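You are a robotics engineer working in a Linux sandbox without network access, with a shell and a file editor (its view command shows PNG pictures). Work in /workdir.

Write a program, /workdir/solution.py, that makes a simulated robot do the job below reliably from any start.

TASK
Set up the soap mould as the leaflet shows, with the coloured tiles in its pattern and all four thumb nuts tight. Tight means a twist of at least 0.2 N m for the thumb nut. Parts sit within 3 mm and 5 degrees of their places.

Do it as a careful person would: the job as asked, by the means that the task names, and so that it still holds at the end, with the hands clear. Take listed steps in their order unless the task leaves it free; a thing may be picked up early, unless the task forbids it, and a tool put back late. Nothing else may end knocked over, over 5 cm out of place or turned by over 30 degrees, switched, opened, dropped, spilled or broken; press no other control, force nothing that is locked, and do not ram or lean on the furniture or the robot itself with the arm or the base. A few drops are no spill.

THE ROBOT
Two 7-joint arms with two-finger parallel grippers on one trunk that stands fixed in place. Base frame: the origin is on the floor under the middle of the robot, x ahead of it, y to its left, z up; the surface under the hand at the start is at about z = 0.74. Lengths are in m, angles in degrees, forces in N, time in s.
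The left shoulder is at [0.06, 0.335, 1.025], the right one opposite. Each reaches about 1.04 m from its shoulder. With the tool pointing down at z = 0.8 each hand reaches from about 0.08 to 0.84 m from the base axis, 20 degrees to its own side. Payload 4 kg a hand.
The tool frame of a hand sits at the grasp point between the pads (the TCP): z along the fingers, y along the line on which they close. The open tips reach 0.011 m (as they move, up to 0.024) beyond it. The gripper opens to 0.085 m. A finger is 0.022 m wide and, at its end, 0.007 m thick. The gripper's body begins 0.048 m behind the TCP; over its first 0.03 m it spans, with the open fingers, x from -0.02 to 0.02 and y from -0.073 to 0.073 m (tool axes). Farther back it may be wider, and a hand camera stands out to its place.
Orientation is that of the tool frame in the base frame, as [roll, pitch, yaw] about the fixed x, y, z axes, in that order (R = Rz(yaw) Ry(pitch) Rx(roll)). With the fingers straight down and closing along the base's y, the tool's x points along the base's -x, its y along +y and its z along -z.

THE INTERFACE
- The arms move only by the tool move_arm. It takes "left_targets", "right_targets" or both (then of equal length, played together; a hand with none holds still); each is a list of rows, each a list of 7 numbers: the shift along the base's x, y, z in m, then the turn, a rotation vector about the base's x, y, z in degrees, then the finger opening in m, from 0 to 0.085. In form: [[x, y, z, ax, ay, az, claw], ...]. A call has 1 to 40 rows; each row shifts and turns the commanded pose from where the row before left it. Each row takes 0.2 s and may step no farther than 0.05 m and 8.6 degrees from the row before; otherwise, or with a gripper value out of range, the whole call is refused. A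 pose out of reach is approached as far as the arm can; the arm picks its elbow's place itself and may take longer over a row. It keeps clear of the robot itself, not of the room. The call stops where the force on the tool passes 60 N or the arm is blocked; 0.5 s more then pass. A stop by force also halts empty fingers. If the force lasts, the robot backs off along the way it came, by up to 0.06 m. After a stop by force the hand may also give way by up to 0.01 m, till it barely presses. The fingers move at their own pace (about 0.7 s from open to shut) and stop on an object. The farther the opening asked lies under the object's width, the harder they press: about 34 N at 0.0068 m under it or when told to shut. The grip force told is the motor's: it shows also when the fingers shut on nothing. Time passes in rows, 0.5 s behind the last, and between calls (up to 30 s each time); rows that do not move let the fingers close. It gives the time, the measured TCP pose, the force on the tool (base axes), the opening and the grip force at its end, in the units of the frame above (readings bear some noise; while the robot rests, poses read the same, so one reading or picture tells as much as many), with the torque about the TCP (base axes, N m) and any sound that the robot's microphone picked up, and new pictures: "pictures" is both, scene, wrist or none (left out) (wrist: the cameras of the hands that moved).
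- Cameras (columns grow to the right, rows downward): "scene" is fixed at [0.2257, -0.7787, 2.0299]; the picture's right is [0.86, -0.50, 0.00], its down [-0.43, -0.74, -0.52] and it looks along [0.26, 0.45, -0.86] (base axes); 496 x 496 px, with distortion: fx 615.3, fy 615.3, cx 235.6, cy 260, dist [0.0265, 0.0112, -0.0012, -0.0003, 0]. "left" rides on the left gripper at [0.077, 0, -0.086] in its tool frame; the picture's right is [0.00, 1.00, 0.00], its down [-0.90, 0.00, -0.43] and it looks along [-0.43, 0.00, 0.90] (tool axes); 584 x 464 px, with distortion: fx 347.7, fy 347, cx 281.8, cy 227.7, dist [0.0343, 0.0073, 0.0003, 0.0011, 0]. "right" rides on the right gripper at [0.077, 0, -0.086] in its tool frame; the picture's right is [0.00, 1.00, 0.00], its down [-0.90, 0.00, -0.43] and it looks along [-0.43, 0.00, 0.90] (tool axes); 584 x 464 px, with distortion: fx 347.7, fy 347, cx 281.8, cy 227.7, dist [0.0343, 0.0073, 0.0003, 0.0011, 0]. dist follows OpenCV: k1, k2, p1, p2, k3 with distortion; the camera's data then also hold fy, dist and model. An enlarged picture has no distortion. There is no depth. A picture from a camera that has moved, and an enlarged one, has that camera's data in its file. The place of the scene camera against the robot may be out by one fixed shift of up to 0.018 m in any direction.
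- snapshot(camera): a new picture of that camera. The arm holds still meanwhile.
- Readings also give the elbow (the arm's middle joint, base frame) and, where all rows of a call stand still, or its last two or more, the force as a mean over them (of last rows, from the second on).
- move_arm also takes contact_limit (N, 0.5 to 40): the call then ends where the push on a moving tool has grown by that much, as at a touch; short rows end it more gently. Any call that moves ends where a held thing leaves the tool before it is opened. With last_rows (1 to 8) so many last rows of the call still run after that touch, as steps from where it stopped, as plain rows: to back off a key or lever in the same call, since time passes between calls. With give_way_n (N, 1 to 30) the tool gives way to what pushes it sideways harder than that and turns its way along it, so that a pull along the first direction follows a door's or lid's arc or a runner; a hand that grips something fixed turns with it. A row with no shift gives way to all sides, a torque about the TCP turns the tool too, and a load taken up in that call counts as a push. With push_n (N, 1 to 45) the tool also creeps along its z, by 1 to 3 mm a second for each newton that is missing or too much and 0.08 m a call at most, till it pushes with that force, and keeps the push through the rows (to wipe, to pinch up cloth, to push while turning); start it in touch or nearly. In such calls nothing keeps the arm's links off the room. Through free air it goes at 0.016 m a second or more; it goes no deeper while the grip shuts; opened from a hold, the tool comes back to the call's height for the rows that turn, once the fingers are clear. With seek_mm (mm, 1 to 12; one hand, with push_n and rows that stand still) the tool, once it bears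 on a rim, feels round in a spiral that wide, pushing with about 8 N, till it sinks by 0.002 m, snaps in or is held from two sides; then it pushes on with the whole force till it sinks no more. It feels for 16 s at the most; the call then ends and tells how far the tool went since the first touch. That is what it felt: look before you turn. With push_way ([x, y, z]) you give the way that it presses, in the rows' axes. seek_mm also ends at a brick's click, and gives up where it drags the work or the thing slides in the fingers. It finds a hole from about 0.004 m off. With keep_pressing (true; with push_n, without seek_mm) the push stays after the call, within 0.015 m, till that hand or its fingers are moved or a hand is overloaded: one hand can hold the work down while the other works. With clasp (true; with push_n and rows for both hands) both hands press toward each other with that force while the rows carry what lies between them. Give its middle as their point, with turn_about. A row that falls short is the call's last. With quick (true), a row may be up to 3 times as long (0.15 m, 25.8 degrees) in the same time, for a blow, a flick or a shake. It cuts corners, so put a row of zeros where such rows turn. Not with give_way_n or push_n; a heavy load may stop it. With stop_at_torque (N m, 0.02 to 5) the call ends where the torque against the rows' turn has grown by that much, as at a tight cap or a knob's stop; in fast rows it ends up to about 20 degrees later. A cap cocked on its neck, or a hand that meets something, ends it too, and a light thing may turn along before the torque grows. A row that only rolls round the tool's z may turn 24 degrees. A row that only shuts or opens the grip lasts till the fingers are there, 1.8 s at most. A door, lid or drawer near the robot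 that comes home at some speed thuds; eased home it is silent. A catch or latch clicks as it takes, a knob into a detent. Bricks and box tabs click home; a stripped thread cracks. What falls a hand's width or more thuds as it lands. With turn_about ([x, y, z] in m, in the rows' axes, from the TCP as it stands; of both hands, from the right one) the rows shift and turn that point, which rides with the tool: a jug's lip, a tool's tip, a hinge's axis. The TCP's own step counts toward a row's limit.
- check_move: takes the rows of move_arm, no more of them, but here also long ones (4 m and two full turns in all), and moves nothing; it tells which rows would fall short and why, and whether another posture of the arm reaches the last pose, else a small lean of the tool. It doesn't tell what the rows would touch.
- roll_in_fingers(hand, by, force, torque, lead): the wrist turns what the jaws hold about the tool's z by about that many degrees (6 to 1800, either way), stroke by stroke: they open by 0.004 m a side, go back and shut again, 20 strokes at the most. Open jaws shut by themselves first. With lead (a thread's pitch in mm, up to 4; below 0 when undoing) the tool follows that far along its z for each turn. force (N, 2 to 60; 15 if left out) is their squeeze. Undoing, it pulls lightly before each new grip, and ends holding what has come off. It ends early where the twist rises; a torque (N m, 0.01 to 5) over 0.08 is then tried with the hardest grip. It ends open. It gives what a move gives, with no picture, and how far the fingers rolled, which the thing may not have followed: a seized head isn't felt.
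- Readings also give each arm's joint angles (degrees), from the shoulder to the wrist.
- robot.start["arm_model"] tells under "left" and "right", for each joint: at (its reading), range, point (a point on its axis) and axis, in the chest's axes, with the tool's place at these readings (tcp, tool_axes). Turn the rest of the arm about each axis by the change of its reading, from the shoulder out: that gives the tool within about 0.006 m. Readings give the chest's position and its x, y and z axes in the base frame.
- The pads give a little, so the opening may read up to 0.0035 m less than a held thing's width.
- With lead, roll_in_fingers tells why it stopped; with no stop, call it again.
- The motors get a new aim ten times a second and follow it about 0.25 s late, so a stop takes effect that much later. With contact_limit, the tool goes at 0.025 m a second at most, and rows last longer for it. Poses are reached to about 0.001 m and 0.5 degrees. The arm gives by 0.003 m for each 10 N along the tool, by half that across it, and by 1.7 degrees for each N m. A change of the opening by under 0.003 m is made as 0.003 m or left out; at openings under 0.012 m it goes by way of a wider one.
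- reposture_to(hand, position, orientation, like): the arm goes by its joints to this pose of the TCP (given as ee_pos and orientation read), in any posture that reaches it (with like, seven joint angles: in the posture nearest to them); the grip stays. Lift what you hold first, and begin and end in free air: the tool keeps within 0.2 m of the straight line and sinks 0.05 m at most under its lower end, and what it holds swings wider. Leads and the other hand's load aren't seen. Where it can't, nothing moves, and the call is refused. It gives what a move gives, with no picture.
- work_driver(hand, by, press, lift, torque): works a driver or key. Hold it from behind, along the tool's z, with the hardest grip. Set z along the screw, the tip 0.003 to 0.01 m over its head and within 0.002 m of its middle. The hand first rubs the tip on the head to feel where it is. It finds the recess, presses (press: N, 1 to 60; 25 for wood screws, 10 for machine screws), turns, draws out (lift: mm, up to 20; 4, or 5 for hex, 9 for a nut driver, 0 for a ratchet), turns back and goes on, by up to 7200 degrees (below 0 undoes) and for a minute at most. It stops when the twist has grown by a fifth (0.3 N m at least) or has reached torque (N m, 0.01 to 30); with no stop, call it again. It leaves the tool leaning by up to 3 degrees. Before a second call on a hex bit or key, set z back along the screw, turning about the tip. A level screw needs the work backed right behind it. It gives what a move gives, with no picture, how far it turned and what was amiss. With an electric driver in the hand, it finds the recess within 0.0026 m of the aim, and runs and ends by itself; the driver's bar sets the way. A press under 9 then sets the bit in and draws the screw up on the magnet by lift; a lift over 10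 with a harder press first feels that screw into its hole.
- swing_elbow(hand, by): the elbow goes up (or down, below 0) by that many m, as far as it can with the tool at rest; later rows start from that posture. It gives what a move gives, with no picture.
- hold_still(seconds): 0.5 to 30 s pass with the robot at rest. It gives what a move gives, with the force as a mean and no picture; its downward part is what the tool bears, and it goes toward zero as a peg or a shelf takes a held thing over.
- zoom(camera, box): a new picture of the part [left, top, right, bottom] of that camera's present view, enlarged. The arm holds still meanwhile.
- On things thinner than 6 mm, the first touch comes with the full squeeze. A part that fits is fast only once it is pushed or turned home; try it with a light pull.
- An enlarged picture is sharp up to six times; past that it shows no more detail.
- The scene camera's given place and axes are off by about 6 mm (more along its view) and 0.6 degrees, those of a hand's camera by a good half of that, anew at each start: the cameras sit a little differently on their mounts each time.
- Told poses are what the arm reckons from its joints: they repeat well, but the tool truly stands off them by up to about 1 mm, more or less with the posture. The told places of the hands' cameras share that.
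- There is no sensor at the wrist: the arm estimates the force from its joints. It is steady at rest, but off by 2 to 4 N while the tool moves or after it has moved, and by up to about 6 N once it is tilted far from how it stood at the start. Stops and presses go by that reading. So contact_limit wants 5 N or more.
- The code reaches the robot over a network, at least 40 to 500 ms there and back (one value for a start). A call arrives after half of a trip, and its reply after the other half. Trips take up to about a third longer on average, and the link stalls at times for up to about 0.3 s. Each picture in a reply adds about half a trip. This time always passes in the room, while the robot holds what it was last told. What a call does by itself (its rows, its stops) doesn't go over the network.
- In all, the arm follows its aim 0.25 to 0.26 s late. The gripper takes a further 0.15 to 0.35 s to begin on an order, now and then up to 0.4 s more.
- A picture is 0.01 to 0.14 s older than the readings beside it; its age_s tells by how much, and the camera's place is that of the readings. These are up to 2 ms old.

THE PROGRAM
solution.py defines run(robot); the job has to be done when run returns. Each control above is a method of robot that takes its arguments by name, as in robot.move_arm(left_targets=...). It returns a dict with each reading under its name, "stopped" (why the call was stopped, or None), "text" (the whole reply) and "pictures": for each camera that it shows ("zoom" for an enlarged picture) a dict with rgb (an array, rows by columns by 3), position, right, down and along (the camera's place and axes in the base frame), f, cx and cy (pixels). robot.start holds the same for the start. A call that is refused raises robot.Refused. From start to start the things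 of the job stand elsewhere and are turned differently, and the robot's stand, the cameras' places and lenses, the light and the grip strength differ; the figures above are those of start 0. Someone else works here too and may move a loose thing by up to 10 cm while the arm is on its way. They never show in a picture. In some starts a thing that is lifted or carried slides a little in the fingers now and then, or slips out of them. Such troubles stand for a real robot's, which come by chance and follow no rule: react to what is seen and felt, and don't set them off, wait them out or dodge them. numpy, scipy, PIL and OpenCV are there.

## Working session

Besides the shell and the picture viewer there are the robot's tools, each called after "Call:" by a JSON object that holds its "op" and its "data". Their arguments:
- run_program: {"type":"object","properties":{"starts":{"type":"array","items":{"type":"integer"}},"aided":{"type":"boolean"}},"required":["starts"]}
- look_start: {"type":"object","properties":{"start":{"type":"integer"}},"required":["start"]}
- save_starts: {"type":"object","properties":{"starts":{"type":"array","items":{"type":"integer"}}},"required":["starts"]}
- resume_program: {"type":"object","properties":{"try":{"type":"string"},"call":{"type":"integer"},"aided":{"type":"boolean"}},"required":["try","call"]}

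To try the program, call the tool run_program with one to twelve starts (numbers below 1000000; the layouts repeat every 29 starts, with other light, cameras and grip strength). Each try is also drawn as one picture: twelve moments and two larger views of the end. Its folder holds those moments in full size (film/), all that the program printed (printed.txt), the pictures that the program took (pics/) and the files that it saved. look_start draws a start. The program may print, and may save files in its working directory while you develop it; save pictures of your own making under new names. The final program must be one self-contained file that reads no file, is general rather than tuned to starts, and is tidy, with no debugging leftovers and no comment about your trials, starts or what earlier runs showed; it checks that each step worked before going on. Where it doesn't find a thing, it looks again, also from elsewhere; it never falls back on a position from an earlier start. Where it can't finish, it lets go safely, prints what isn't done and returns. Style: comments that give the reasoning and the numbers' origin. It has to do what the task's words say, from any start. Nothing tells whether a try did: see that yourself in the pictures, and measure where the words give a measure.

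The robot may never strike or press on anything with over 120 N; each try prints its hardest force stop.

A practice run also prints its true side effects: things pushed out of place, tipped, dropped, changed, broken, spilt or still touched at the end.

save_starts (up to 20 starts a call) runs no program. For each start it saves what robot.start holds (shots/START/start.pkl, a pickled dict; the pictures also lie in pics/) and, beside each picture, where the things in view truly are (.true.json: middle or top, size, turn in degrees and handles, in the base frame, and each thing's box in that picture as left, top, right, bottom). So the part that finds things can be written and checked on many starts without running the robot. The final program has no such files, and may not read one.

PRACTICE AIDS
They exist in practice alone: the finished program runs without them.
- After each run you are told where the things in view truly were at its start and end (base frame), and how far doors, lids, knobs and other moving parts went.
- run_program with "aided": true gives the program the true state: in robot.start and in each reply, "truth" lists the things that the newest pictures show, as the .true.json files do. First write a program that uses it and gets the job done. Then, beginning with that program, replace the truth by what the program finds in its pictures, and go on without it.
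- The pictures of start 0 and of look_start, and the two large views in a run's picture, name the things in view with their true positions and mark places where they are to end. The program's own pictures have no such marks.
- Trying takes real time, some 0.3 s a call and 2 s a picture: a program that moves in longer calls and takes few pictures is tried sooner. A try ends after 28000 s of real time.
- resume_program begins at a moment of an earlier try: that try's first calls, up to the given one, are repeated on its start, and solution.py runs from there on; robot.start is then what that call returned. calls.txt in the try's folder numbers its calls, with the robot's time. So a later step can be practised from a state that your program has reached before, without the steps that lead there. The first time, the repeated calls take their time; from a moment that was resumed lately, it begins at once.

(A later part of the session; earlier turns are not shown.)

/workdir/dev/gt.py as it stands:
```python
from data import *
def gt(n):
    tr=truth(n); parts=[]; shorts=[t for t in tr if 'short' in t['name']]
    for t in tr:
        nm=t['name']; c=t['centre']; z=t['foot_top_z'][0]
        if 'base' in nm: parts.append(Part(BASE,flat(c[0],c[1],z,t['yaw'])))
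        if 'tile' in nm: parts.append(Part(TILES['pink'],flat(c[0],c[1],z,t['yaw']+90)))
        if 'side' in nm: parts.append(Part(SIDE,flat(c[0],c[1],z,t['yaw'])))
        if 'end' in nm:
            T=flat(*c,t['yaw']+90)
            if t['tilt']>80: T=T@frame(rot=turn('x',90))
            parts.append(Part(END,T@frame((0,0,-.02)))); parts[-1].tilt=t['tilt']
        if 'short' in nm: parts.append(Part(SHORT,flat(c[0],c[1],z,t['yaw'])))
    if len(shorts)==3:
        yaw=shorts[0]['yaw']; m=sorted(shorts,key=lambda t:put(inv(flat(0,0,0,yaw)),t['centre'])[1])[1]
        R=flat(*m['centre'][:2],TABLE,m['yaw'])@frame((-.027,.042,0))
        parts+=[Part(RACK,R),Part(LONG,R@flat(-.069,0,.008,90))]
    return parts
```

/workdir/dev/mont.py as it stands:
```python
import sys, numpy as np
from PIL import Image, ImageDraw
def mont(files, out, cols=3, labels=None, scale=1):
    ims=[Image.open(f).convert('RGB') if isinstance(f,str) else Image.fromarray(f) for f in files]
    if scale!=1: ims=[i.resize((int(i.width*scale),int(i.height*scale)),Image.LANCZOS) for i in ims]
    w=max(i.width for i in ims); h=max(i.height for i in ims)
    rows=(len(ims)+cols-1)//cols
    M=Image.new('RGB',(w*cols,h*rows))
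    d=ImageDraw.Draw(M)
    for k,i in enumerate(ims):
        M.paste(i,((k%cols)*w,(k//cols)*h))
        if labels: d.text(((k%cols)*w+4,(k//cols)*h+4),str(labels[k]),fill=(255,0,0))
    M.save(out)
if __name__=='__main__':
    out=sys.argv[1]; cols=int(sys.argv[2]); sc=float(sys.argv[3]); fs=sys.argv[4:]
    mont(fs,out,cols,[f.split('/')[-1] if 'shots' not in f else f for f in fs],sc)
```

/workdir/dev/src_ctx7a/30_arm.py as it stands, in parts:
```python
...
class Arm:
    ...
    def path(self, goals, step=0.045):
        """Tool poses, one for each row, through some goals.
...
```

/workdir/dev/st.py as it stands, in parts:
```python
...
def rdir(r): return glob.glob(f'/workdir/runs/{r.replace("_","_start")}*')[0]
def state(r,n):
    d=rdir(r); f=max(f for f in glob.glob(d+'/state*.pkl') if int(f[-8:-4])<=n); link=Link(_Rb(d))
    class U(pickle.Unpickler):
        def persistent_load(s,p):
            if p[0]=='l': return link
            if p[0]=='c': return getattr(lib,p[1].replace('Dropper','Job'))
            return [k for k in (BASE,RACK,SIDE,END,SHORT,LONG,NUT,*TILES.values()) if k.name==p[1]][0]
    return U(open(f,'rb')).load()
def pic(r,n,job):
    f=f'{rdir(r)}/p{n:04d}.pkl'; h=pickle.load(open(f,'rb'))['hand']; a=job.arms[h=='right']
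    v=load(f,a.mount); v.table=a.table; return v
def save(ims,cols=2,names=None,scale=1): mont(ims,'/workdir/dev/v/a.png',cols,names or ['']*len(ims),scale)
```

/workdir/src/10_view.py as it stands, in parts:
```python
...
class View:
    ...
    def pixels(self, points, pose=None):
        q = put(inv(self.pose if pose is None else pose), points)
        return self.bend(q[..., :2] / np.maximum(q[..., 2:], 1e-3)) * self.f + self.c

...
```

```bash
cd /workdir; cat src/70_job.py
```

```text
# --------------------------------------------------------------------- job

# Little sideways moves (mm, along and across the part) that feel for a pocket, a stud or a groove.
RING = [(1.6, 0), (0, 1.6), (-1.6, 0), (0, -1.6), (1.6, 0), (0, 0)]
CROSS = [(0, 1.5), (0, 0), (2.2, 0), (-2.2, 0), (0, 0), (0, -1.2), (0, 0)]
LINE = [(2.2, 0), (-2.2, 0), (0, 0)]
# Height over its seat at which a part meets the mould, how far aside it is landed, how it feels.
# A board that lands beside its grooves bears on both sides and is levelled by that.
ENTRY = {SIDE: (50.3, 0, RING), END: (40, -2.5, CROSS), SHORT: (40, -2.5, CROSS), LONG: (40, 0, LINE),
         **{kind: (3, 0, RING) for kind in TILES.values()}}
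SEAT = 14.7     # the deck as the boards feel it; the pockets are 3 deep


class Slot:
    """A place on the base for one part; its seats are the ways round in which that may sit."""

    def __init__(self, kind, x, y, z, yaws):
        self.kind, self.part, self.done = kind, None, False
        self.tries = 0      # how often a part was brought to it
        self.rolled = 0     # degrees that a nut has been turned by
        self.seats = [flat(x * MM, y * MM, z * MM, yaw) for yaw in yaws]

    def __str__(self):
        x, y = self.seats[0][:2, 3] / MM
        return f"{self.kind.name} at ({x:.0f}, {y:.0f}) mm on the base"


def slots(pattern):
    """All places in the order of the leaflet's steps."""
    return [*(Slot(TILES[colour], x, y, SEAT - 3, (90, -90)) for colour, (x, y) in zip(pattern, POCKETS)),
            Slot(SIDE, 0, 70, SEAT, [180]), Slot(SIDE, 0, -70, SEAT, [0]),
            *(Slot(END, x, 0, SEAT, (90, -90)) for x, width in GROOVES if width > 10),
            *(Slot(SHORT, x, 0, SEAT, (90, -90)) for x, width in GROOVES if width < 10),
            Slot(LONG, 0, 0, SEAT, (0, 180)),
            *(Slot(NUT, x, y, SEAT + 40, range(0, 360, 90)) for x, y in STUDS)]


class Job(Hands):

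    def __init__(self, robot):
        super().__init__(robot)
        self.slots = []

    def survey(self):
        views = []
        for arm in self.arms:
            for sweep in SWEEPS:
                if arm.calibrate(more := self.sweep(arm, *sweep)):
                    views += more
                    break
            else:
                raise Trouble(f"the {arm.hand} camera shows nothing clearly")
        self.read_leaflet()
        missing = self.take_stock(views)
        for arm, sweep in itertools.product(self.arms, SWEEPS[1:]):
            if missing:
                note("missing", [kind.name for kind in missing])  #dev
                more = self.sweep(arm, *sweep)
                views += more
                missing = self.take_stock(more)
        if BASE in missing or RACK in missing:
            raise Trouble("the base or the rack is nowhere to be seen")
        self.map_ground(views)

    def read_leaflet(self):
        for place in ((0.62, -0.1, 1.08), (0.6, 0.08, 1.1), (0.68, -0.2, 1.06), (0.58, 0.0, 1.02)):
            view = self.look_from(self.arms[1], frame(place, leaning(0, (30, 0))))
            card = find_card(view)
            pattern = card is not None and read_pattern(view, card)
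            if pattern:
                self.card, self.slots = moved(card, CARD), slots(pattern)
                return
        raise Trouble("the leaflet cannot be read")

    def sight_base(self, views, hidden=()):
        """Measure the base anew in some views; the parts on it count as well.

        A camera misjudges distance by up to 3 mm. The base is kept on the table, and the
        pose that is returned, with that error, serves for judging the same views."""
        held = [arm.part for arm in self.arms]
        loose = [b for p in self.parts if p.seat is None and p not in held for b in p.solids]
        T, share, count = fit(views, self.mould(), self.base.pose, spread((3, 3, 2), (0, 0, 1)), [*hidden, *loose])
        note("base", S(gap(self.base.pose, T)), share, count)  #dev
        if share < 0.6:
            self.base.state = "moved"
            raise Trouble("the base is no longer where it was")
        self.set_base(flat(*T[:2, 3], TABLE, heading(T)))
        return T

    def find_base(self):
        """Look for the base round where it was: by its colour, then by its edges alone."""
        views, old, mould = self.circle(self.base.middle, 0.4), self.base.pose, self.mould()
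        masks = self.masks(BASE, views, self.base, *(p for p in self.parts if p.seat is not None))
        found = propose(masks, BASE.outline, np.eye(3), lambda points: self.inland(points) > 0)
        # The base looks the same both ways round, and it cannot have turned that far.
        starts = [T @ flat(0, 0, 0, 180 * round(heading(inv(T) @ old) / 180)) for T, _, _ in found[:3]]
        starts += [old @ flat(x, y, 0, yaw) for x, y, yaw in itertools.product(*[(0, -0.06, 0.06)] * 2, (0, -16, 16))]
        for T in starts:
            for mm, degrees in ((35, 9), (6, 2)):
                T, share, _ = fit(views, mould, T, spread((mm, mm, 0), (0, 0, degrees)))
            note("base?", S(gap(old, T)), share)  #dev
            if share > 0.7:
                self.set_base(T)
                self.base.state = "known"
                return
        raise Trouble("the base is nowhere to be seen")

    def slide_base(self):
        """Slide the base by two of its studs until the hands can work all over it."""
        slide = self.best_slide()
        if slide is None:
            raise Trouble("there is no room to slide the base nearer")
        shift, tools, swept, in_way = slide
        note("===== slide", shift, [str(p) for p in in_way])  #dev
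        if in_way:
            return self.relay(in_way[0], (), swept)
        holds, hands = [inv(self.base.pose) @ tool for tool in tools], []
        try:
            for arm, hold in zip(self.arms, holds):
                self.travel(arm, raised(self.base.pose @ hold), STUD + 2 * PLAY, alone=not hands)
                self.sight_base([arm.look()], hands)
                arm.aim = arm.pose
                arm.go(self.base.pose @ hold, contact_limit=10)
                arm.grip(0.0)
                note("stud", arm.opening, S(gap(self.base.pose @ hold, arm.pose)))  #dev
                if abs(arm.opening - STUD) > 2 * MM:
                    raise Trouble("the stud is not between the fingers")
                hands += moved(arm.pose, hand_boxes(STUD))
            # The base slides at about 8 N; much more means that it has met something.
            start, n = arm.pose, int(np.ceil(norm(shift) / 0.004))
            for count in np.diff([*range(0, n, 40), n]):
                rows = [[*map(float, shift / n), 0, 0, 0, 0.0]] * count
                if arm.link.call("move_arm", left_targets=rows, right_targets=rows, contact_limit=25)["stopped"]:
                    break
            self.set_base(shifted(self.base.pose, (arm.pose - start)[:3, 3] * (1, 1, 0)))
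            note("slid", (arm.pose - start)[:3, 3] * 1e3, [a.reading("contact_force") for a in self.arms])  #dev
        finally:
            for arm in self.arms:
                arm.aim = arm.pose
                arm.grip(STUD + 2 * PLAY)
            for arm in self.arms:
                arm.move(raised(shifted(arm.pose, UP * 0.06)))
        self.park(self.arms[0])
        self.sight_base([arm.look()])

    def advance(self, slot):
        """Take the next step toward filling a slot."""
        if slot.part is not None:
            return self.tighten(slot)
        loose = [p for p in self.parts if p.kind is slot.kind and p.seat is None]
        if not loose:
            return self.parts.append(Part(slot.kind, self.rack.pose, "moved"))
        ways = self.fitting_grips(loose[0], slot)
        if self.shortfall(self.base.pose) > 0.008 and (slot.kind is NUT or not ways):
            return self.slide_base()
        if not ways:
            raise Trouble("no hand has room at the seat")
        picks = [(self.best_pick(p, ways) if p.upright else None, p) for p in loose]
        best, part = min(picks, key=lambda pick: (pick[0] or (1000 + (not pick[1].upright),))[0])
        if part.state == "seen" and (part.kind is END or not part.upright or levelled(part.kind, part.pose)[1]):
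            return self.inspect(part)
        if not part.upright:
            passing = self.passing_grips(part)
            best = self.best_pick(part, passing)
            if best is None:
                return self.relay(part, passing)
        elif best is None:
            return self.relay(part, ways)
        _, arm, grip = best
        self.pick(arm, part, grip)
        if not grip.proper:
            arm = self.hand_over(arm)
        effort, seat = self.fitting(arm, part, arm.way, slot)
        if effort == np.inf:
            return self.set_aside(arm, ways)
        slot.tries += 1
        if part.kind is NUT:
            self.set_on_stud(arm, seat)
        else:
            self.insert(arm, seat, 1.0 if slot.tries % 2 else 1.6)
        self.let_go(arm, arm.way.width + 10 * MM)
        part.state = "fallen"       # until it is seen to sit right
        if part.kind is not NUT and not self.confirm(arm, part, seat):
            raise Trouble(f"the {part} does not sit right")
        part.seat, part.pose, part.state = seat, self.base.pose @ seat, "known"
        slot.part, slot.done = part, part.kind is not NUT

    def height(self, arm, seat):
        """How high the held part is over its seat."""
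        return (inv(self.base.pose @ seat) @ arm.pose @ arm.held)[2, 3]

    def gauge(self, arm, view, doubt):
        """The held part's pose in the tool frame, as a view shows it."""
        T = arm.pose @ arm.held
        seen, share, _ = fit([view], arm.part.kind.shape, T, doubt)
        note("in hand", S(gap(T, seen)), share)  #dev
        return inv(arm.pose) @ seen if share > 0.6 else arm.held

    def hover(self, arm, seat, height, aside=0.0):
        """Look at seat and part from above, then hold the part still over the seat."""
        self.travel(arm, raised(self.base.pose @ seat @ inv(arm.held), arm.load))
        view = arm.look()
        if arm.part.kind.tile:
            # A round boss may squeeze along the pads, and any part may have slid down in them.
            arm.held = self.gauge(arm, view, spread((6, 0.5, 9), (0, 5, 3)))
        elif arm.part.kind is NUT:
            # The camera cannot tell the one from the other, but the first is good for 2 mm only.
            slid = self.gauge(arm, view, spread((0, 0, 12), 0))
            arm.held = slid if gap(arm.held, slid)[2] < -2.6 * MM else self.gauge(arm, view, spread((4, 4, 0), 0))
        self.sight_base([view], moved(arm.pose, arm.load, 2 * MM))
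        arm.aim = arm.pose
        arm.settle(self.base.pose @ seat @ frame((0, aside * MM, height)) @ inv(arm.held))

    def lower(self, arm, seat, height, step, limit):
        """Go down till the held part is at a height over its seat; returns whether it met something."""
        return bool(arm.go(shifted(arm.aim, UP * (height - self.height(arm, seat))), step=step, contact_limit=limit))

    def insert(self, arm, seat, width):
        """Bring the held tile or board down into its seat, feeling for it; it stays in the fingers.

        width: a factor on the sideways moves."""
        kind = arm.part.kind
        entry, aside, pattern = ENTRY[kind]
        entry *= MM
        # A part that has slid hangs lower than reckoned, by up to 16 mm.
        self.hover(arm, seat, entry + 0.018, aside)
        over = arm.aim
        touched = self.lower(arm, seat, entry - 0.0035, 0.0015, 7)
        slid = max(0.0, self.height(arm, seat) - entry)
        note("land", touched, (self.height(arm, seat) - entry) * 1e3, arm.reading("contact_force"))  #dev
        # The arm gives 0.3 mm for each N: 2.5 mm too deep keep it pressing with about 8 N.
        middle = frame((*over[:2, 3], arm.aim[2, 3] - 0.0025 * touched), over[:3, :3])
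        axes = (self.base.pose @ seat)[:3, :3]
        arm.go(middle, *(shifted(middle, axes @ (width * x, width * y - aside, -1.5 * (k + 1) / len(pattern)) * MM)
                         for k, (x, y) in enumerate(pattern)), step=0.0011)
        note("swept", (self.height(arm, seat) - entry) * 1e3, (arm.pose[2, 3] - arm.aim[2, 3]) * 1e3, arm.reading("contact_force"))  #dev
        if kind.tile:
            return
        touched = self.lower(arm, seat, 0.004, 0.004, 10) or self.lower(arm, seat, -0.004, 0.0015, 10)
        note("bottom", touched, self.height(arm, seat) * 1e3, arm.reading("contact_force"))  #dev
        # A board that is held up at one end tips in the fingers, and stops 15 mm high or more.
        if self.height(arm, seat) - slid > 0.009:
            raise Trouble(f"the {kind.name} does not go in")
        if kind in (SIDE, END):
            # The play is taken out outward, which leaves the most room for what comes between.
            outward = self.base.pose[:3, :3] @ unit(seat[:3, 3] * (1, 1, 0))
            arm.go(shifted(arm.aim, outward * 0.0018 + UP * 0.003 * (not touched)), step=0.001)

    def set_on_stud(self, arm, seat):
        """Bring the held nut down to the start of the thread; it stays in the fingers."""
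        def is_on():
            # The nut meets the stud's tip 10 mm over its seat, and the thread at 6 mm.
            # It may have slid down between the pads, or been driven up by the push.
            arm.held = self.gauge(arm, arm.look(), spread((0, 0, 12), 0))
            note("nut at", self.height(arm, seat) * 1e3, S(gap(self.base.pose @ seat @ inv(arm.held), arm.pose)))  #dev
            return self.height(arm, seat) < 7.8 * MM

        self.hover(arm, seat, 0.024)
        self.lower(arm, seat, 0.003, 0.0015, 7)
        if not is_on():
            arm.go(rest=1, push_n=8, seek_mm=4)
            if not is_on():
                raise Trouble("the nut does not go on")

    def sits(self, views, part, seat):
        """Whether some views show a part in its seat, well within the 3 mm and 5 degrees allowed."""
        place = self.sight_base(views, moved(self.base.pose @ seat, [part.kind.hull], 3 * MM)) @ seat
        doubt = spread(2, 2 * (part.kind is not NUT))
        T, share, count = fit(views, part.kind.shape, place, doubt, self.screens(part), wide=False)
        note("seated", part, S(gap(place, T)), share, count)  #dev
        # Even a board with one end up on the rim matches with three quarters of its edges.
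        return share > (0.75 if part.kind.tile else 0.85) and (np.abs(gap(place, T)) < spread(2.3, 3)).all()

    def confirm(self, arm, part, seat):
        """See whether a part that was just let go sits right."""
        place = self.base.pose @ seat
        middle, views = put(place, part.kind.hull[0][:3, 3]), [arm.look()]
        if not part.kind.tile:
            # The camera has looked along the board; its height shows only from aside.
            across = unit(np.cross(views[0].eye - middle, UP))
            poses = sorted(self.lookouts(arm, middle, 0.26), key=lambda T: abs(arm.wound(T) - arm.wound_now) / 4000
                           - min(0.12, abs(((T @ LENS)[:3, 3] - middle) @ across)))
            views += [self.look_from(arm, T) for T in poses[:1]]
        return self.sits(views, part, seat) or self.sits(self.circle(middle, 0.26), part, seat)

    def wring(self, arm, tool):
        """Turn a nut on with the hardest grip; returns whether it proved tight.

        The wrist's torque reading swings by about 0.1 N m, so a single stop at 0.3 proves
        little, but three do. The last strokes go on until the pads slip or 0.45 is read."""
        def stroke(limit):
            arm.aim = arm.pose
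            arm.move(tool, rest=1)
            arm.grip(0.0)
            stopped = arm.go(*(tool @ frame(rot=turn("z", a)) for a in range(3, 37, 3)), stop_at_torque=limit)
            arm.grip(NUT.width + 2 * PLAY)
            note("stroke", limit, bool(stopped))  #dev
            return bool(stopped)

        stops = []
        while stops.count(True) < 3:
            stops.append(stroke(0.3))
            if stops.count(False) == 3:
                return False
        for _ in range(3):
            stroke(0.45)
        return True

    def tighten(self, slot):
        """Turn a nut that stands on its stud down until it is tight."""
        nut = slot.part
        ways = self.fitting_grips(nut, slot)
        if not ways:
            raise Trouble("no hand has room at the nut")
        _, arm, grip = ways[0]
        nut.seat = self.fitting(arm, nut, grip, slot)[1]
        note("===== tighten", arm.hand)  #dev
        self.travel(arm, raised(self.base.pose @ nut.seat @ grip.tool), grip.opening)
        self.sight_base([arm.look()], grown(nut.bulk, 5 * MM))
        try:
            self.close_on(arm, nut, grip, UP)
        except Trouble:
            slot.part, nut.seat, nut.state = None, None, "fallen"
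            raise
        arm.part, tool, tight = None, nut.pose @ grip.tool, False
        arm.grip(grip.opening)
        for _ in range(6):
            # The hand follows the thread down by up to 2.5 mm, and its tips must stay off the side.
            arm.aim = arm.pose
            arm.settle(frame(tool[:3, 3] + 0.0025 * UP, leaning(twist_and_lean(arm.pose)[0])), 0.6 * MM)
            reply = arm.link.call("roll_in_fingers", hand=arm.hand, by=900, force=15, torque=0.25, lead=1.0)
            slot.rolled += reply["fingers rolled"]
            note("rolled", reply["fingers rolled"], bool(reply["stopped"]), S(gap(tool, arm.pose)))  #dev
            # It takes six turns; after that a weak grip may slip without the rise being felt.
            if (reply["stopped"] or slot.rolled > 2400) and (tight := self.wring(arm, tool)):
                break
        arm.aim = arm.pose
        arm.move(raised(shifted(arm.aim, UP * 0.06)), rest=1)
        slot.done = self.confirm(arm, nut, nut.seat) and tight
        if not slot.done:
            raise Trouble("the nut is not tight yet")

    def recover(self):
        """Empty the hands, and find what is not where it was."""
        for arm in self.arms:
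            arm.untangle()
            if arm.part is not None:
                self.set_aside(arm)
        if self.base.state == "moved":
            self.find_base()
        for part in self.parts:
            if part.state in ("moved", "fallen"):
                self.find_again(part)

    def fill(self, slot):
        troubles = 0
        for _ in range(25):
            try:
                self.recover()
                self.advance(slot)
            except Trouble as trouble:
                print(f"{slot}: {trouble}")
                note("TROUBLE", trouble)  #dev
                troubles += 1
            if slot.done:
                return
            if troubles > 6:
                break
        raise Trouble(f"the {slot} could not be fitted")

    def finish(self):
        """Leave the hands empty and clear of the work."""
        for arm in self.arms:
            with contextlib.suppress(Trouble):
                if arm.part is not None:
                    self.set_aside(arm)
            with contextlib.suppress(Trouble):
                if arm.part is not None:
                    arm.go(shifted(arm.pose, -UP * 0.3), step=0.005, contact_limit=8)
                    self.let_go(arm, arm.way.opening)
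            with contextlib.suppress(Trouble):
                self.park(arm)


def run(robot):
    job = Job(robot)
    try:
        job.survey()
        for slot in job.slots:
            checkpoint(job)  #dev
            job.fill(slot)
        print("The mould is set up and its nuts are tight.")
    except Trouble as trouble:
        print(f"Given up: {trouble}.")
        print("Not done:", "; ".join(str(slot) for slot in job.slots if not slot.done) or "all of it")
    finally:
        job.finish()
```

```bash
cd /workdir; sed -n 95,128p src/10_view.py; cat dev/drops.py dev/t_drop.py dev/main6.py dev/t_scene.py dev/harness.py dev/mk
```

```text
def box(low, high):
    """A box as its pose and half size, from two opposite corners in mm."""
    low, high = np.array(low) * MM, np.array(high) * MM
    return frame((low + high) / 2), np.abs(high - low) / 2


def moved(T, boxes, grow=0.0):
    return [(T @ B, half + grow) for B, half in boxes]


def grown(boxes, by):
    return moved(np.eye(4), boxes, by)


def lowest(boxes):
    return min(T[2, 3] - np.abs(T[2, :3]) @ half for T, half in boxes)


def clearance(these, those):
    """Least distance between two sets of boxes along their separating axes; below 0 they cut."""
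    if not len(these) or not len(those):
        return np.inf
    pairs = np.array(list(itertools.product(range(len(these)), range(len(those))))).T
    (A, a), (B, b) = [[np.array(column)[k] for column in zip(*boxes)]
                      for boxes, k in zip((these, those), pairs)]
    u, v = A[:, :3, :3].transpose(0, 2, 1), B[:, :3, :3].transpose(0, 2, 1)
    axes = np.concatenate([u, v, unit(np.cross(u[:, :, None], v[:, None]).reshape(-1, 9, 3))], 1)
    apart = (np.abs(axes @ (A - B)[:, :3, 3:]) - np.abs(axes @ A[:, :3, :3]) @ a[..., None]
             - np.abs(axes @ B[:, :3, :3]) @ b[..., None])[..., 0]
    return float(np.where(np.abs(axes).sum(2) > 0.5, apart, -np.inf).max(1).min())


class Shape:
from st import *
import re
KINDS={k.name:k for k in KIT}
def events():
    out=[]
    for d in sorted(glob.glob('/workdir/runs/02[45]_*')+glob.glob('/workdir/runs/02[6-9]_*')):
        r=os.path.basename(d).replace('start',''); n=0; ev=None; pickat=None
        for l in open(d+'/calls.log'):
            if l[0].isdigit():
                n=int(l.split()[0]); last=l
                if ev and 'snapshot' in l and len(ev['pics'])<3: ev['pics'].append(n)
                continue
            if 'checkpoint' in l: first=None
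            if '===== pick' in l: kind=[k for k in KINDS if k in l][0]
            if '# grip' in l:
                pickat=np.array(eval(re.search(r'-> (\[[^]]*\])',last).group(1)))
                if first is None: first=pickat
            if 'TROUBLE dropped' in l or 'slipped out' in l:
                ev=dict(run=r,n=n,kind=kind,pick=first,at=np.array(eval(re.search(r'-> (\[[^]]*\])',last).group(1))),pics=[],nat='slipped' in l); out.append(ev)
    return out
def setup(e):
    job=state(e['run'],e['n']); k=KINDS[e['kind']]
    part=min((p for p in job.parts if p.kind is k and p.seat is None),key=lambda p:norm((p.middle-e['pick'])[:2]))
    part.state='fallen'; part.pose=frame(e['at'])
    return job,part,[pic(e['run'],n,job) for n in e['pics']]
if __name__=='__main__':
    E=events()
    for i,e in enumerate(E): print(i,e['run'],e['n'],e['kind'],'NAT'*e['nat'],e['at'].round(2) if e['nat'] else '',round(norm((e['at']-e['pick'])[:2]),2) if e['nat'] else '',end=' | ')
from drops import *
import time
E=events()
ims=[];names=[]
for i in map(int,sys.argv[1:]):
    job,part,views=setup(E[i])
    for v,m in job.masks(part.kind,views,part)[:1]:
        im=v.rgb.copy(); im[m>.5]=(255,0,0); im[m==0]*=.45; ims.append(im.astype(np.uint8)[...,::-1]); names.append(f'{i} {part}')
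save(ims,4,names,.7)


class Dropper(Job):
    def hover(self, arm, seat, height, aside=0.0):
        name = "tile" if arm.part.kind.tile else arm.part.kind.name
        self.count[name] = self.count.get(name, 0) + 1
        if self.plan.get(name) == self.count[name]:
            self.park(self.other(arm))
            arm.aim = arm.pose
            poses = arm.path(self.route(arm, raised(self.base.pose @ seat @ inv(arm.held), arm.load)))
            k = self.rng.uniform(0.1, 1.15)
            arm.move(*poses[:max(1, int(k * len(poses)))])
            part, arm.part = arm.part, None
            arm.grip(arm.way.width + 0.012)
            arm.grip(0.0)
            part.pose, part.state = arm.pose @ arm.held, "fallen"
            note("===== DROP", part, k, part.middle, put(inv(self.base.pose), part.middle) * 1e3)
            raise Gone("dropped")
        super().hover(arm, seat, height, aside)


def run(robot):
    job = Dropper(robot)
    job.rng = rng = np.random.default_rng(int(np.asarray(robot.start["pictures"]["left"]["rgb"]).sum()))
    job.count = {}
    most = {"tile": 8, "grooved side": 2, "end board": 2, "short divider": 3, "long divider": 1, "thumb nut": 4}
    names = rng.choice(list(most), 3, replace=False, p=[.15, .1, .15, .3, .15, .15])
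    job.plan = {str(n): int(rng.integers(most[n])) + 1 for n in names}
    note("plan", job.plan)
    try:
        job.survey()
        for slot in job.slots:
            checkpoint(job)
            job.fill(slot)
        print("The mould is set up and its nuts are tight.")
    except Trouble as trouble:
        print(f"Given up: {trouble}.")
    finally:
        job.finish()
import lib
from gt import *
import time
log=[]
lib.note=lambda *a: log.append(a)
for n in map(int,sys.argv[1:]):
    vs,M,d=survey(n); balance(vs); G=gt(n); s=Scene(); t=time.time(); log.clear()
    s.card=moved(find_card(vs[6]),CARD); vs=vs[:6]
    left=s.take_stock(vs); s.map_ground(vs); o=[]
    for p in s.things():
        q=[q for q in G if q.kind is p.kind or q.kind.tile and p.kind.tile]
        e=min([norm(p.middle-x.middle) for x in q]+[9])*1e3
        if 3<e<9000: o.append(f'{p}:err{e:.0f}')
        if levelled(p.kind,p.pose)[1]: o.append(f'{p}:free z{(p.middle[2]-TABLE)*1e3:.0f} {p.pose[2,:3].round(2)}')
    f=[(a[2]+a[3],a[1],round(a[2],2),round(a[3],2)) for a in log if a[0]=='  found']
    r=[a[1] for a in log if a[0]=='  rack']
    print(n,f'{time.time()-t:.0f}s',[k.name for k in left],sorted(f)[0][1:],f[0][2:],[(min(x),round(sum(x),1)) for x in r[0]],*o); pickle.dump(([(p.kind.name,p.pose) for p in s.things()],s.card,s.ground),open(f'cache/s{n}.pkl','wb'))


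# ---- dev harness
import pickle as _pickle, time as _time
class _Spy:
    def __init__(s,robot):
        s._r=robot; s.start=robot.start; s.Refused=robot.Refused; s.n=0; s.f=open('calls.log','w'); s.last=dict(robot.start); s.tag=''
        _pickle.dump(dict(robot.start),open('start.pkl','wb'))
    def __getattr__(s,name):
        def f(**k):
            r=getattr(s._r,name)(**k); s.n+=1; s.last.update(r)
            h='left' if ('left_targets' in k or k.get('hand')=='left' or k.get('camera')=='left') else 'right'
            o={a:(b if not a.endswith('targets') else len(b)) for a,b in k.items()}
            L=s.last
            s.f.write(f"{s.n} t={L['time_s']} {name} {o} -> {L[h+'_ee_pos']} {L[h+'_orientation']} F{L[h+'_contact_force']} T{L[h+'_ft_torque']} w{L[h+'_grip_width']} g{L[h+'_grip_force']} q7={L[h+'_joint angles'][6]} {r.get('stopped') or ''}")
            ex={a:b for a,b in r.items() if a not in s.start and a not in('truth',) and 'allow a turn' not in a}
            s.f.write(f" {ex if ex else ''}\n"); s.f.flush()
            for c,p in r.get('pictures',{}).items():
                p=dict(p); p['hand']=h; p['r']={a:b for a,b in L.items() if a not in('pictures','text','arm_model')}
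                p['png']=cv2.imencode('.png',p.pop('rgb'))[1]
                _pickle.dump(p,open(f'p{s.n:04d}.pkl','wb'))
            return r
        return f
def S(d): return np.round(np.asarray(d)*[1e3,1e3,1e3,57.3,57.3,57.3],2)
_run=run
_spy=None
def note(*a):
    _spy.f.write('   # '+' '.join(str(np.round(x,2 if np.abs(x).max()>1.2 or np.size(x)==3 else 4).tolist() if isinstance(x,(np.ndarray,np.floating,float)) else x) for x in a)+'\n'); _spy.f.flush()
def run(robot):
    global _spy
    _spy=_Spy(robot); t=_time.time()
    try: _run(_spy)
    finally: note('real time',_time.time()-t)
class _P(_pickle.Pickler):
    def persistent_id(s,o):
        if isinstance(o,Kind): return ('k',o.name)
        if isinstance(o,Link): return ('l',)
        if isinstance(o,type) and globals().get(o.__name__) is o and o.__name__ in ('Scene','Planner','Arm','Part','View','Grip','Shape','Job','Slot','Hands','Dropper'): return ('c',o.__name__)
def checkpoint(b):
    with open(f'state{_spy.n:04d}.pkl','wb') as f: _P(f).dump(b)
    note('checkpoint',_spy.n)
def restore(robot,path):
    link=Link(robot)
    class U(_pickle.Unpickler):
        def persistent_load(s,p):
            if p[0]=='l': return link
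            if p[0]=='c': return globals()[p[1]]
            return [k for k in (BASE,RACK,SIDE,END,SHORT,LONG,NUT,*TILES.values()) if k.name==p[1]][0]
    return U(open(path,'rb')).load()
#!/bin/sh
cd /workdir; cat src/[0-8]*.py "$@" dev/harness.py > solution.py; python -m py_compile solution.py && rm -rf __pycache__
```

```bash
cd /workdir/dev; time python t_scene.py $(seq 29 40) 2>&1 | tail -40
```

```text
29 7s [] ('grooved side', np.float64(0.79), 0.98) (np.float64(0.85), 0.95) [(0.78, 3.3), (0.95, 3.9)]
30 6s [] ('grooved side', np.float64(0.71), 0.96) (np.float64(0.91), 0.99) [(0.97, 3.9), (0.41, 2.3)]
31 6s [] ('rack', np.float64(0.68), 0.9) (np.float64(0.75), 0.96) [(0.9, 3.8), (0.3, 2.1)] end board:err8 green tile:err3
32 7s [] ('grooved side', np.float64(0.65), 0.99) (np.float64(0.9), 0.89) [(0.52, 2.6), (0.97, 3.9)] end board:err9
33 6s [] ('thumb nut', np.float64(0.7), 1.0) (np.float64(0.84), 0.99) [(0.94, 3.9), (0.59, 2.8)] end board:free z26 [-0.1  -0.04  0.99]
34 6s [] ('grooved side', np.float64(0.7), 0.98) (np.float64(0.92), 0.96) [(0.89, 3.8), (0.59, 2.7)]
35 6s [] ('pink tile', np.float64(0.79), 0.85) (np.float64(0.81), 0.88) [(0.51, 2.8), (0.97, 3.9)] end board:err10
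36 6s [] ('end board', np.float64(0.69), 0.99) (np.float64(0.92), 0.93) [(0.9, 3.8), (0.38, 2.0)]
37 7s [] ('rack', np.float64(0.6), 0.92) (np.float64(0.91), 0.97) [(0.97, 3.9), (0.54, 2.6)]
38 7s [] ('grooved side', np.float64(0.72), 0.94) (np.float64(0.88), 0.99) [(0.37, 2.2), (0.9, 3.8)]
39 7s [] ('rack', np.float64(0.75), 0.86) (np.float64(0.87), 0.99) [(0.97, 3.9), (0.53, 2.5)] end board:err4 end board:free z28 [-0.1   0.09  0.99]
40 7s [] ('thumb nut', np.float64(0.65), 1.0) (np.float64(0.8), 0.95) [(0.49, 2.3), (0.96, 3.9)] end board:free z26 [-0.1  -0.03  0.99]
real	1m20.838s
user	2m3.681s
sys	0m0.606s
```

```bash
cd /workdir/dev; python drops.py; echo; cat st.py; cat ed.py; ls /workdir/runs | tr '\n' ' ' | cut -c1-1500
```

```text
0 024_67 142 yellow tile NAT [ 0.56 -0.21  0.89] 0.4 | 1 024_67 240 end board NAT [0.6 0.1 0.8] 0.0 | 2 024_74 190 grooved side NAT [0.57 0.38 0.9 ] 0.06 | 3 024_74 236 grooved side NAT [0.58 0.36 0.89] 0.01 | 4 024_74 525 thumb nut NAT [ 0.48 -0.12  0.89] 0.36 | 5 025_101 163 grooved side    | 6 025_105 108 pink tile    | 7 025_105 231 grooved side    | 8 025_56 25 yellow tile    | 9 025_56 236 end board    | 10 025_56 259 end board NAT [0.73 0.28 0.9 ] 0.29 | 11 025_56 346 end board NAT [ 0.43 -0.06  0.88] 0.18 | 12 025_56 414 short divider NAT [0.62 0.23 0.81] 0.0 | 13 025_56 452 short divider    | 14 025_57 284 end board    | 15 025_64 61 green tile    | 16 025_64 340 short divider    | 17 025_64 426 thumb nut    | 18 025_77 326 short divider    | 19 025_90 126 blue tile NAT [ 0.56 -0.3   0.89] 0.0 | 20 025_90 176 grooved side NAT [0.46 0.27 0.9 ] 0.03 | 21 025_90 336 short divider NAT [0.52 0.03 0.9 ] 0.21 | 22 025_90 350 short divider NAT [0.66 0.19 0.9 ] 0.02 | 23 025_92 190 grooved side    | 24 025_92 302 end board    | 25 025_92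 434 short divider    | 26 025_94 138 blue tile    | 27 025_94 280 end board    | 28 025_95 238 end board    | 29 025_95 328 short divider    | 30 025_95 511 thumb nut    | 31 025_98 215 end board    | 32 025_98 316 short divider NAT [0.66 0.21 0.9 ] 0.05 | 33 025_98 353 short divider    | 34 025_99 266 end board    | 
import lib
from lib import *
class _Rb:
    def __init__(s,d): s.start=pickle.load(open(d+'/start.pkl','rb'))
def rdir(r): return glob.glob(f'/workdir/runs/{r.replace("_","_start")}*')[0]
def state(r,n):
    d=rdir(r); f=max(f for f in glob.glob(d+'/state*.pkl') if int(f[-8:-4])<=n); link=Link(_Rb(d))
    class U(pickle.Unpickler):
        def persistent_load(s,p):
            if p[0]=='l': return link
            if p[0]=='c': return getattr(lib,p[1].replace('Dropper','Job'))
            return [k for k in (BASE,RACK,SIDE,END,SHORT,LONG,NUT,*TILES.values()) if k.name==p[1]][0]
    return U(open(f,'rb')).load()
def pic(r,n,job):
    f=f'{rdir(r)}/p{n:04d}.pkl'; h=pickle.load(open(f,'rb'))['hand']; a=job.arms[h=='right']
    v=load(f,a.mount); v.table=a.table; return v
def save(ims,cols=2,names=None,scale=1): mont(ims,'/workdir/dev/v/a.png',cols,names or ['']*len(ims),scale)
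def sub(p,old,new):
    s=open(p).read(); assert s.count(old)==1,(p,old,s.count(old)); open(p,'w').write(s.replace(old,new))
def span(p,a,b,new):
    s=open(p).read(); i=s.index(a); j=s.index(b,i); open(p,'w').write(s[:i]+new+s[j:])
A,J,P,H,SC,PA,V,F,HD=['/workdir/src/'+f+'.py' for f in '30_arm 70_job 50_plan 60_hands 40_scene 20_parts 10_view 15_find 00_head'.split()]
003_start0 004_start0 005_start0 006_start0 007_start0 008_start29 008_start30 008_start31 008_start32 008_start33 008_start34 008_start35 008_start36 008_start37 008_start38 008_start39 008_start40 009_start61 009_start65 009_start72 010_start0 011_start0 012_start0 013_start0 014_start0 015_start0 016_start0 017_start0 018_start0 019_start41 019_start42 019_start43 019_start44 019_start45 019_start46 019_start47 019_start48 019_start49 019_start50 019_start51 019_start52 020_start29 020_start35 020_start44 020_start49 021_start53 021_start54 021_start55 021_start58 021_start71 021_start73 022_start53 022_start55 023_start55 024_start56 024_start57 024_start59 024_start60 024_start62 024_start64 024_start67 024_start68 024_start74 024_start75 024_start77 024_start78 025_start101 025_start105 025_start56 025_start57 025_start64 025_start77 025_start90 025_start92 025_start94 025_start95 025_start98 025_start99 
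```

```bash
cd /workdir/dev; cat lib.py | head -60; cat ov.py | head -30; sed -n 128,150p ../src/10_view.py
```

```text
import glob,pickle,sys,os
for _f in sorted(glob.glob('/workdir/src/[0-8]*.py')): exec(compile(open(_f).read(),_f,'exec'))
sys.path.insert(0,'/workdir/dev')
from mont import mont
def load(f,mount=LENS):
    p=pickle.load(open(f,'rb'))
    if 'png' in p: p['rgb']=cv2.imdecode(p['png'],1)
    r=p['r']; h=p['hand']; w=r[h+'_grip_width']; tool=frame(r[h+'_ee_pos'],Rotation.from_euler('xyz',r[h+'_orientation'],degrees=True).as_matrix())
    v=View(p,tool@mount,moved(tool,hand_boxes(w)[:8],.5*MM)); v.r=r; v.hand=h; v.opening=w; v.tool=tool
    v.told=frame(p['position'],np.c_[p['right'],p['down'],p['along']])
    return v
def note(*a): pass
def S(d): return show(d)
def draw(v,items,sc=2,others=(),img=None):
    im=cv2.resize(v.rgb.astype(np.uint8),None,fx=sc,fy=sc,interpolation=cv2.INTER_CUBIC) if img is None else img
    for sh,T in items:
        P,D=sh.shown(v,T,others)
        for u in v.pixels(put(T,P)):
            cv2.circle(im,(int(round(((u[0]+.5)*sc-.5)*16)),int(round(((u[1]+.5)*sc-.5)*16))),14,(255,0,0),-1,cv2.LINE_AA,4)
    return im
def bundle(obs,make,x0,sig,iters=(4,3,2,1.5,1,1),verbose=True,names=None):
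    """obs: list of views; make(x)-> list per view of (shape,T,camera pose). shape point count must be constant in x"""
    x=np.array(x0,float); sig=np.array(sig,float)
    for win in iters:
        cur=make(x); data=[]
        for v,(sh,T,cam) in zip(obs,cur):
            v.pose=cam; pr=Probe(v,sh,T,(),10)
            idx=[np.argmin(np.abs(sh.points-p).sum(1)) for p in pr.P]
            ok=np.array([np.abs(sh.points[i]-p).sum()<1e-9 for i,p in zip(idx,pr.P)])
            pl,w=pr.peaks(np.zeros(len(pr.P)),win); data.append((pr,np.array(idx),pl,w*ok))
        def res(y,raw=False):
            out=[]
            for v,(sh,T,cam),(pr,idx,pl,w) in zip(obs,make(y*sig+x0),data):
                e=((v.pixels(put(T,sh.points[idx]),cam)-pr.at)*pr.normal).sum(1)-pl
                out.append(e*np.sqrt(w) if not raw else e[w>0.3])
            return out if raw else np.concatenate(out+[y*0.5])
        s=least_squares(res,(x-x0)/sig,loss='cauchy',f_scale=win*0.6,diff_step=None,max_nfev=8)
        x=s.x*sig+x0
    if verbose: print('med|res|',[round(float(np.median(np.abs(e))),2) for e in res(s.x,True)])
    for v,(sh,T,cam) in zip(obs,make(x)): v.pose=cam
    return x

np.set_printoptions(suppress=True,linewidth=200)
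def show(d): return (np.asarray(d)*[1e3,1e3,1e3,57.3,57.3,57.3]).round(2)
def calib(vs):
    class A: pass
    a=A(); a.mount=LENS; a.opening=vs[0].opening; Arm.calibrate(a,vs); return a.mount,0
from gt import *
KN={k.name:k for k in KIT+[BASE,RACK]}
def scene(n):
    P,card,ground=pickle.load(open(f'/workdir/dev/cache/s{n}.pkl','rb')); s=Scene(); s.card,s.ground=card,ground
    for k,T in P:
        p=Part(KN[k],T)
        if k=='base': s.base=p
        elif k=='rack': s.rack=p
        else: s.parts.append(p)
    return s
if __name__=='__main__':
    ims=[]
    for a in sys.argv[1:]:
        n,i=map(int,a.split(':')); vs,M,d=survey(n); s=scene(n); im=None
        for p in s.things():
            if p.kind in (END,NUT): im=draw(vs[i],[(p.kind.shape,p.pose)],2,s.screens(p),im)
        ims.append(im[:760])
    mont(ims,'v/a.png',3,sys.argv[1:],.55)
class Shape:
    """A thing as points on its edges and as solid boxes. It is drawn in mm and kept in m."""

    def __init__(self, step, slack=1.5):
        self.step = step            # between the points
        self.slack = slack          # how far (px) an edge may show from its true place
        self.points, self.tangents, self.faces = np.zeros((3, 0, 3))
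        self.boxes, self.posts = [], []

    def add(self, points, tangents, faces=(0, 0, 0)):
        """faces: the normal of a wall that has to face the camera for the point to show."""
        self.points = np.r_[self.points, points * MM]
        self.tangents = np.r_[self.tangents, np.broadcast_to(tangents, points.shape)]
        self.faces = np.r_[self.faces, np.broadcast_to(faces, points.shape)]

    def line(self, a, b, face=(0, 0, 0), step=None):
        a, b = np.array(a, float), np.array(b, float)
        n = max(2, round(norm(b - a) / (step or self.step)))
        self.add(a + (b - a) * ((np.arange(n) + 0.5) / n)[:, None], unit(b - a), face)

    def loop(self, corners, z, wall=0):
        """A level outline, anticlockwise; wall=1 for the foot of a wall, -1 for that of a pit."""
        for a, b in zip(corners, np.roll(corners, -1, 0)):
```

```bash
cd /workdir/dev; ./ev 025_64 424 470 170 | head -40; ./ev 025_95 509 540 170 | head -14; ./ev 024_74 522 560 170 | head -14; ls ../runs/025_start64/p04[2-9]* | xargs -n1 basename | tr '\n' ' '
```

```text
426  ===== DROP thumb nut 0.1157 [0.52, -0.19, 0.8] [-197.32, 121.02, 64.4]
426  TROUBLE dropped
436  found thumb nut 0.9074 0.9735 [0.52, -0.18, 0.74]
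436  ===== pick thumb nut right 0 True 0.026
438  sight [-1.47, 0.1, 0.0, 0.0, 0.0, 0.0] [0.84]
441  grip 0.0149 [0.5, -0.16, 0.11, -0.1, 0.0, -0.16]
442  TROUBLE the thumb nut is not between the fingers
450  found thumb nut 0.6177 0.9205 [0.49, -0.19, 0.74]
450  ===== pick thumb nut right 0 True 0.026
452  sight [-1.62, 1.39, 0.0, 0.0, 0.0, 0.0] [0.88]
455  grip 0.0149 [0.28, -0.32, -0.49, 0.2, -0.1, 0.15]
456  TROUBLE the thumb nut is not between the fingers
464  found thumb nut 0.5924 0.9267 [0.49, -0.18, 0.74]
464  ===== pick thumb nut right 0 True 0.026
466  sight [1.38, 0.48, 0.0, 0.0, 0.0, 0.0] [0.87]
469  grip 0.0149 [-0.07, 0.66, 0.21, -0.0, 0.0, -0.06]
470  TROUBLE the thumb nut is not between the fingers
511  ===== DROP thumb nut 0.5983 [0.43, -0.14, 0.87] [-82.74, -268.75, 128.4]
511  TROUBLE dropped
518  found thumb nut 0.8526 0.9869 [0.43, -0.14, 0.74]
518  ===== pick thumb nut right 0 True 0.026
520  sight [0.06, -0.3, 0.0, 0.0, 0.0, 0.0] [0.99]
523  grip 0.0256 [-0.42, -0.38, 0.71, -0.1, -0.1, 0.0]
535  ===== tighten left
523  grip 0.0255 [-0.19, -0.07, -0.08, -0.22, 0.1, 0.12]
524  set down thumb nut [0.48, -0.12, 0.74] 0.0
525  TROUBLE the thumb nut slipped out of the right hand
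532  found thumb nut 0.9081 1.0 [0.54, -0.13, 0.74]
532  ===== pick thumb nut left 0 True 0.026
535  sight [0.32, -0.26, 0.0, 0.0, 0.0, 0.0] [0.97]
538  grip 0.0253 [-0.08, -0.3, -0.79, 0.3, 0.1, -0.06]
550  ===== tighten left
555  grip 0.0248 [-0.31, 0.6, -1.05, -0.1, -0.0, 0.08]
p0430.pkl p0433.pkl p0436.pkl p0438.pkl p0445.pkl p0447.pkl p0450.pkl p0452.pkl p0459.pkl p0461.pkl p0464.pkl p0466.pkl p0473.pkl p0475.pkl p0478.pkl p0480.pkl p0488.pkl p0490.pkl p0493.pkl p0495.pkl 
```

```bash
cd /workdir/dev; cat > t_nutv.py <<'E'
from drops import *
ims=[];names=[]
for r,ns,pt in (('025_64',(430,433,436,438),(.52,-.18,.748)),('025_64',(445,447,450,452),(.49,-.19,.748)),('025_95',(513,515,518,520),(.43,-.14,.748))):
    job=state(r,ns[0])
    for n in ns:
        if not os.path.exists(f'{rdir(r)}/p{n:04d}.pkl'): n+=1
        v=pic(r,n,job); u=v.pixels(np.array(pt)).astype(int)
        ims.append(cv2.resize(cv2.getRectSubPix(v.rgb,(70,70),tuple(map(float,u))).astype(np.uint8),None,fx=4,fy=4,interpolation=cv2.INTER_CUBIC)); names.append(f'{r} {n}')
save(ims,4,names)
E
python t_nutv.py; ls ../runs/025_start95/p05[0-2]*
```

```text
../runs/025_start95/p0501.pkl
../runs/025_start95/p0504.pkl
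../runs/025_start95/p0513.pkl
../runs/025_start95/p0515.pkl
../runs/025_start95/p0518.pkl
../runs/025_start95/p0520.pkl
../runs/025_start95/p0527.pkl
```

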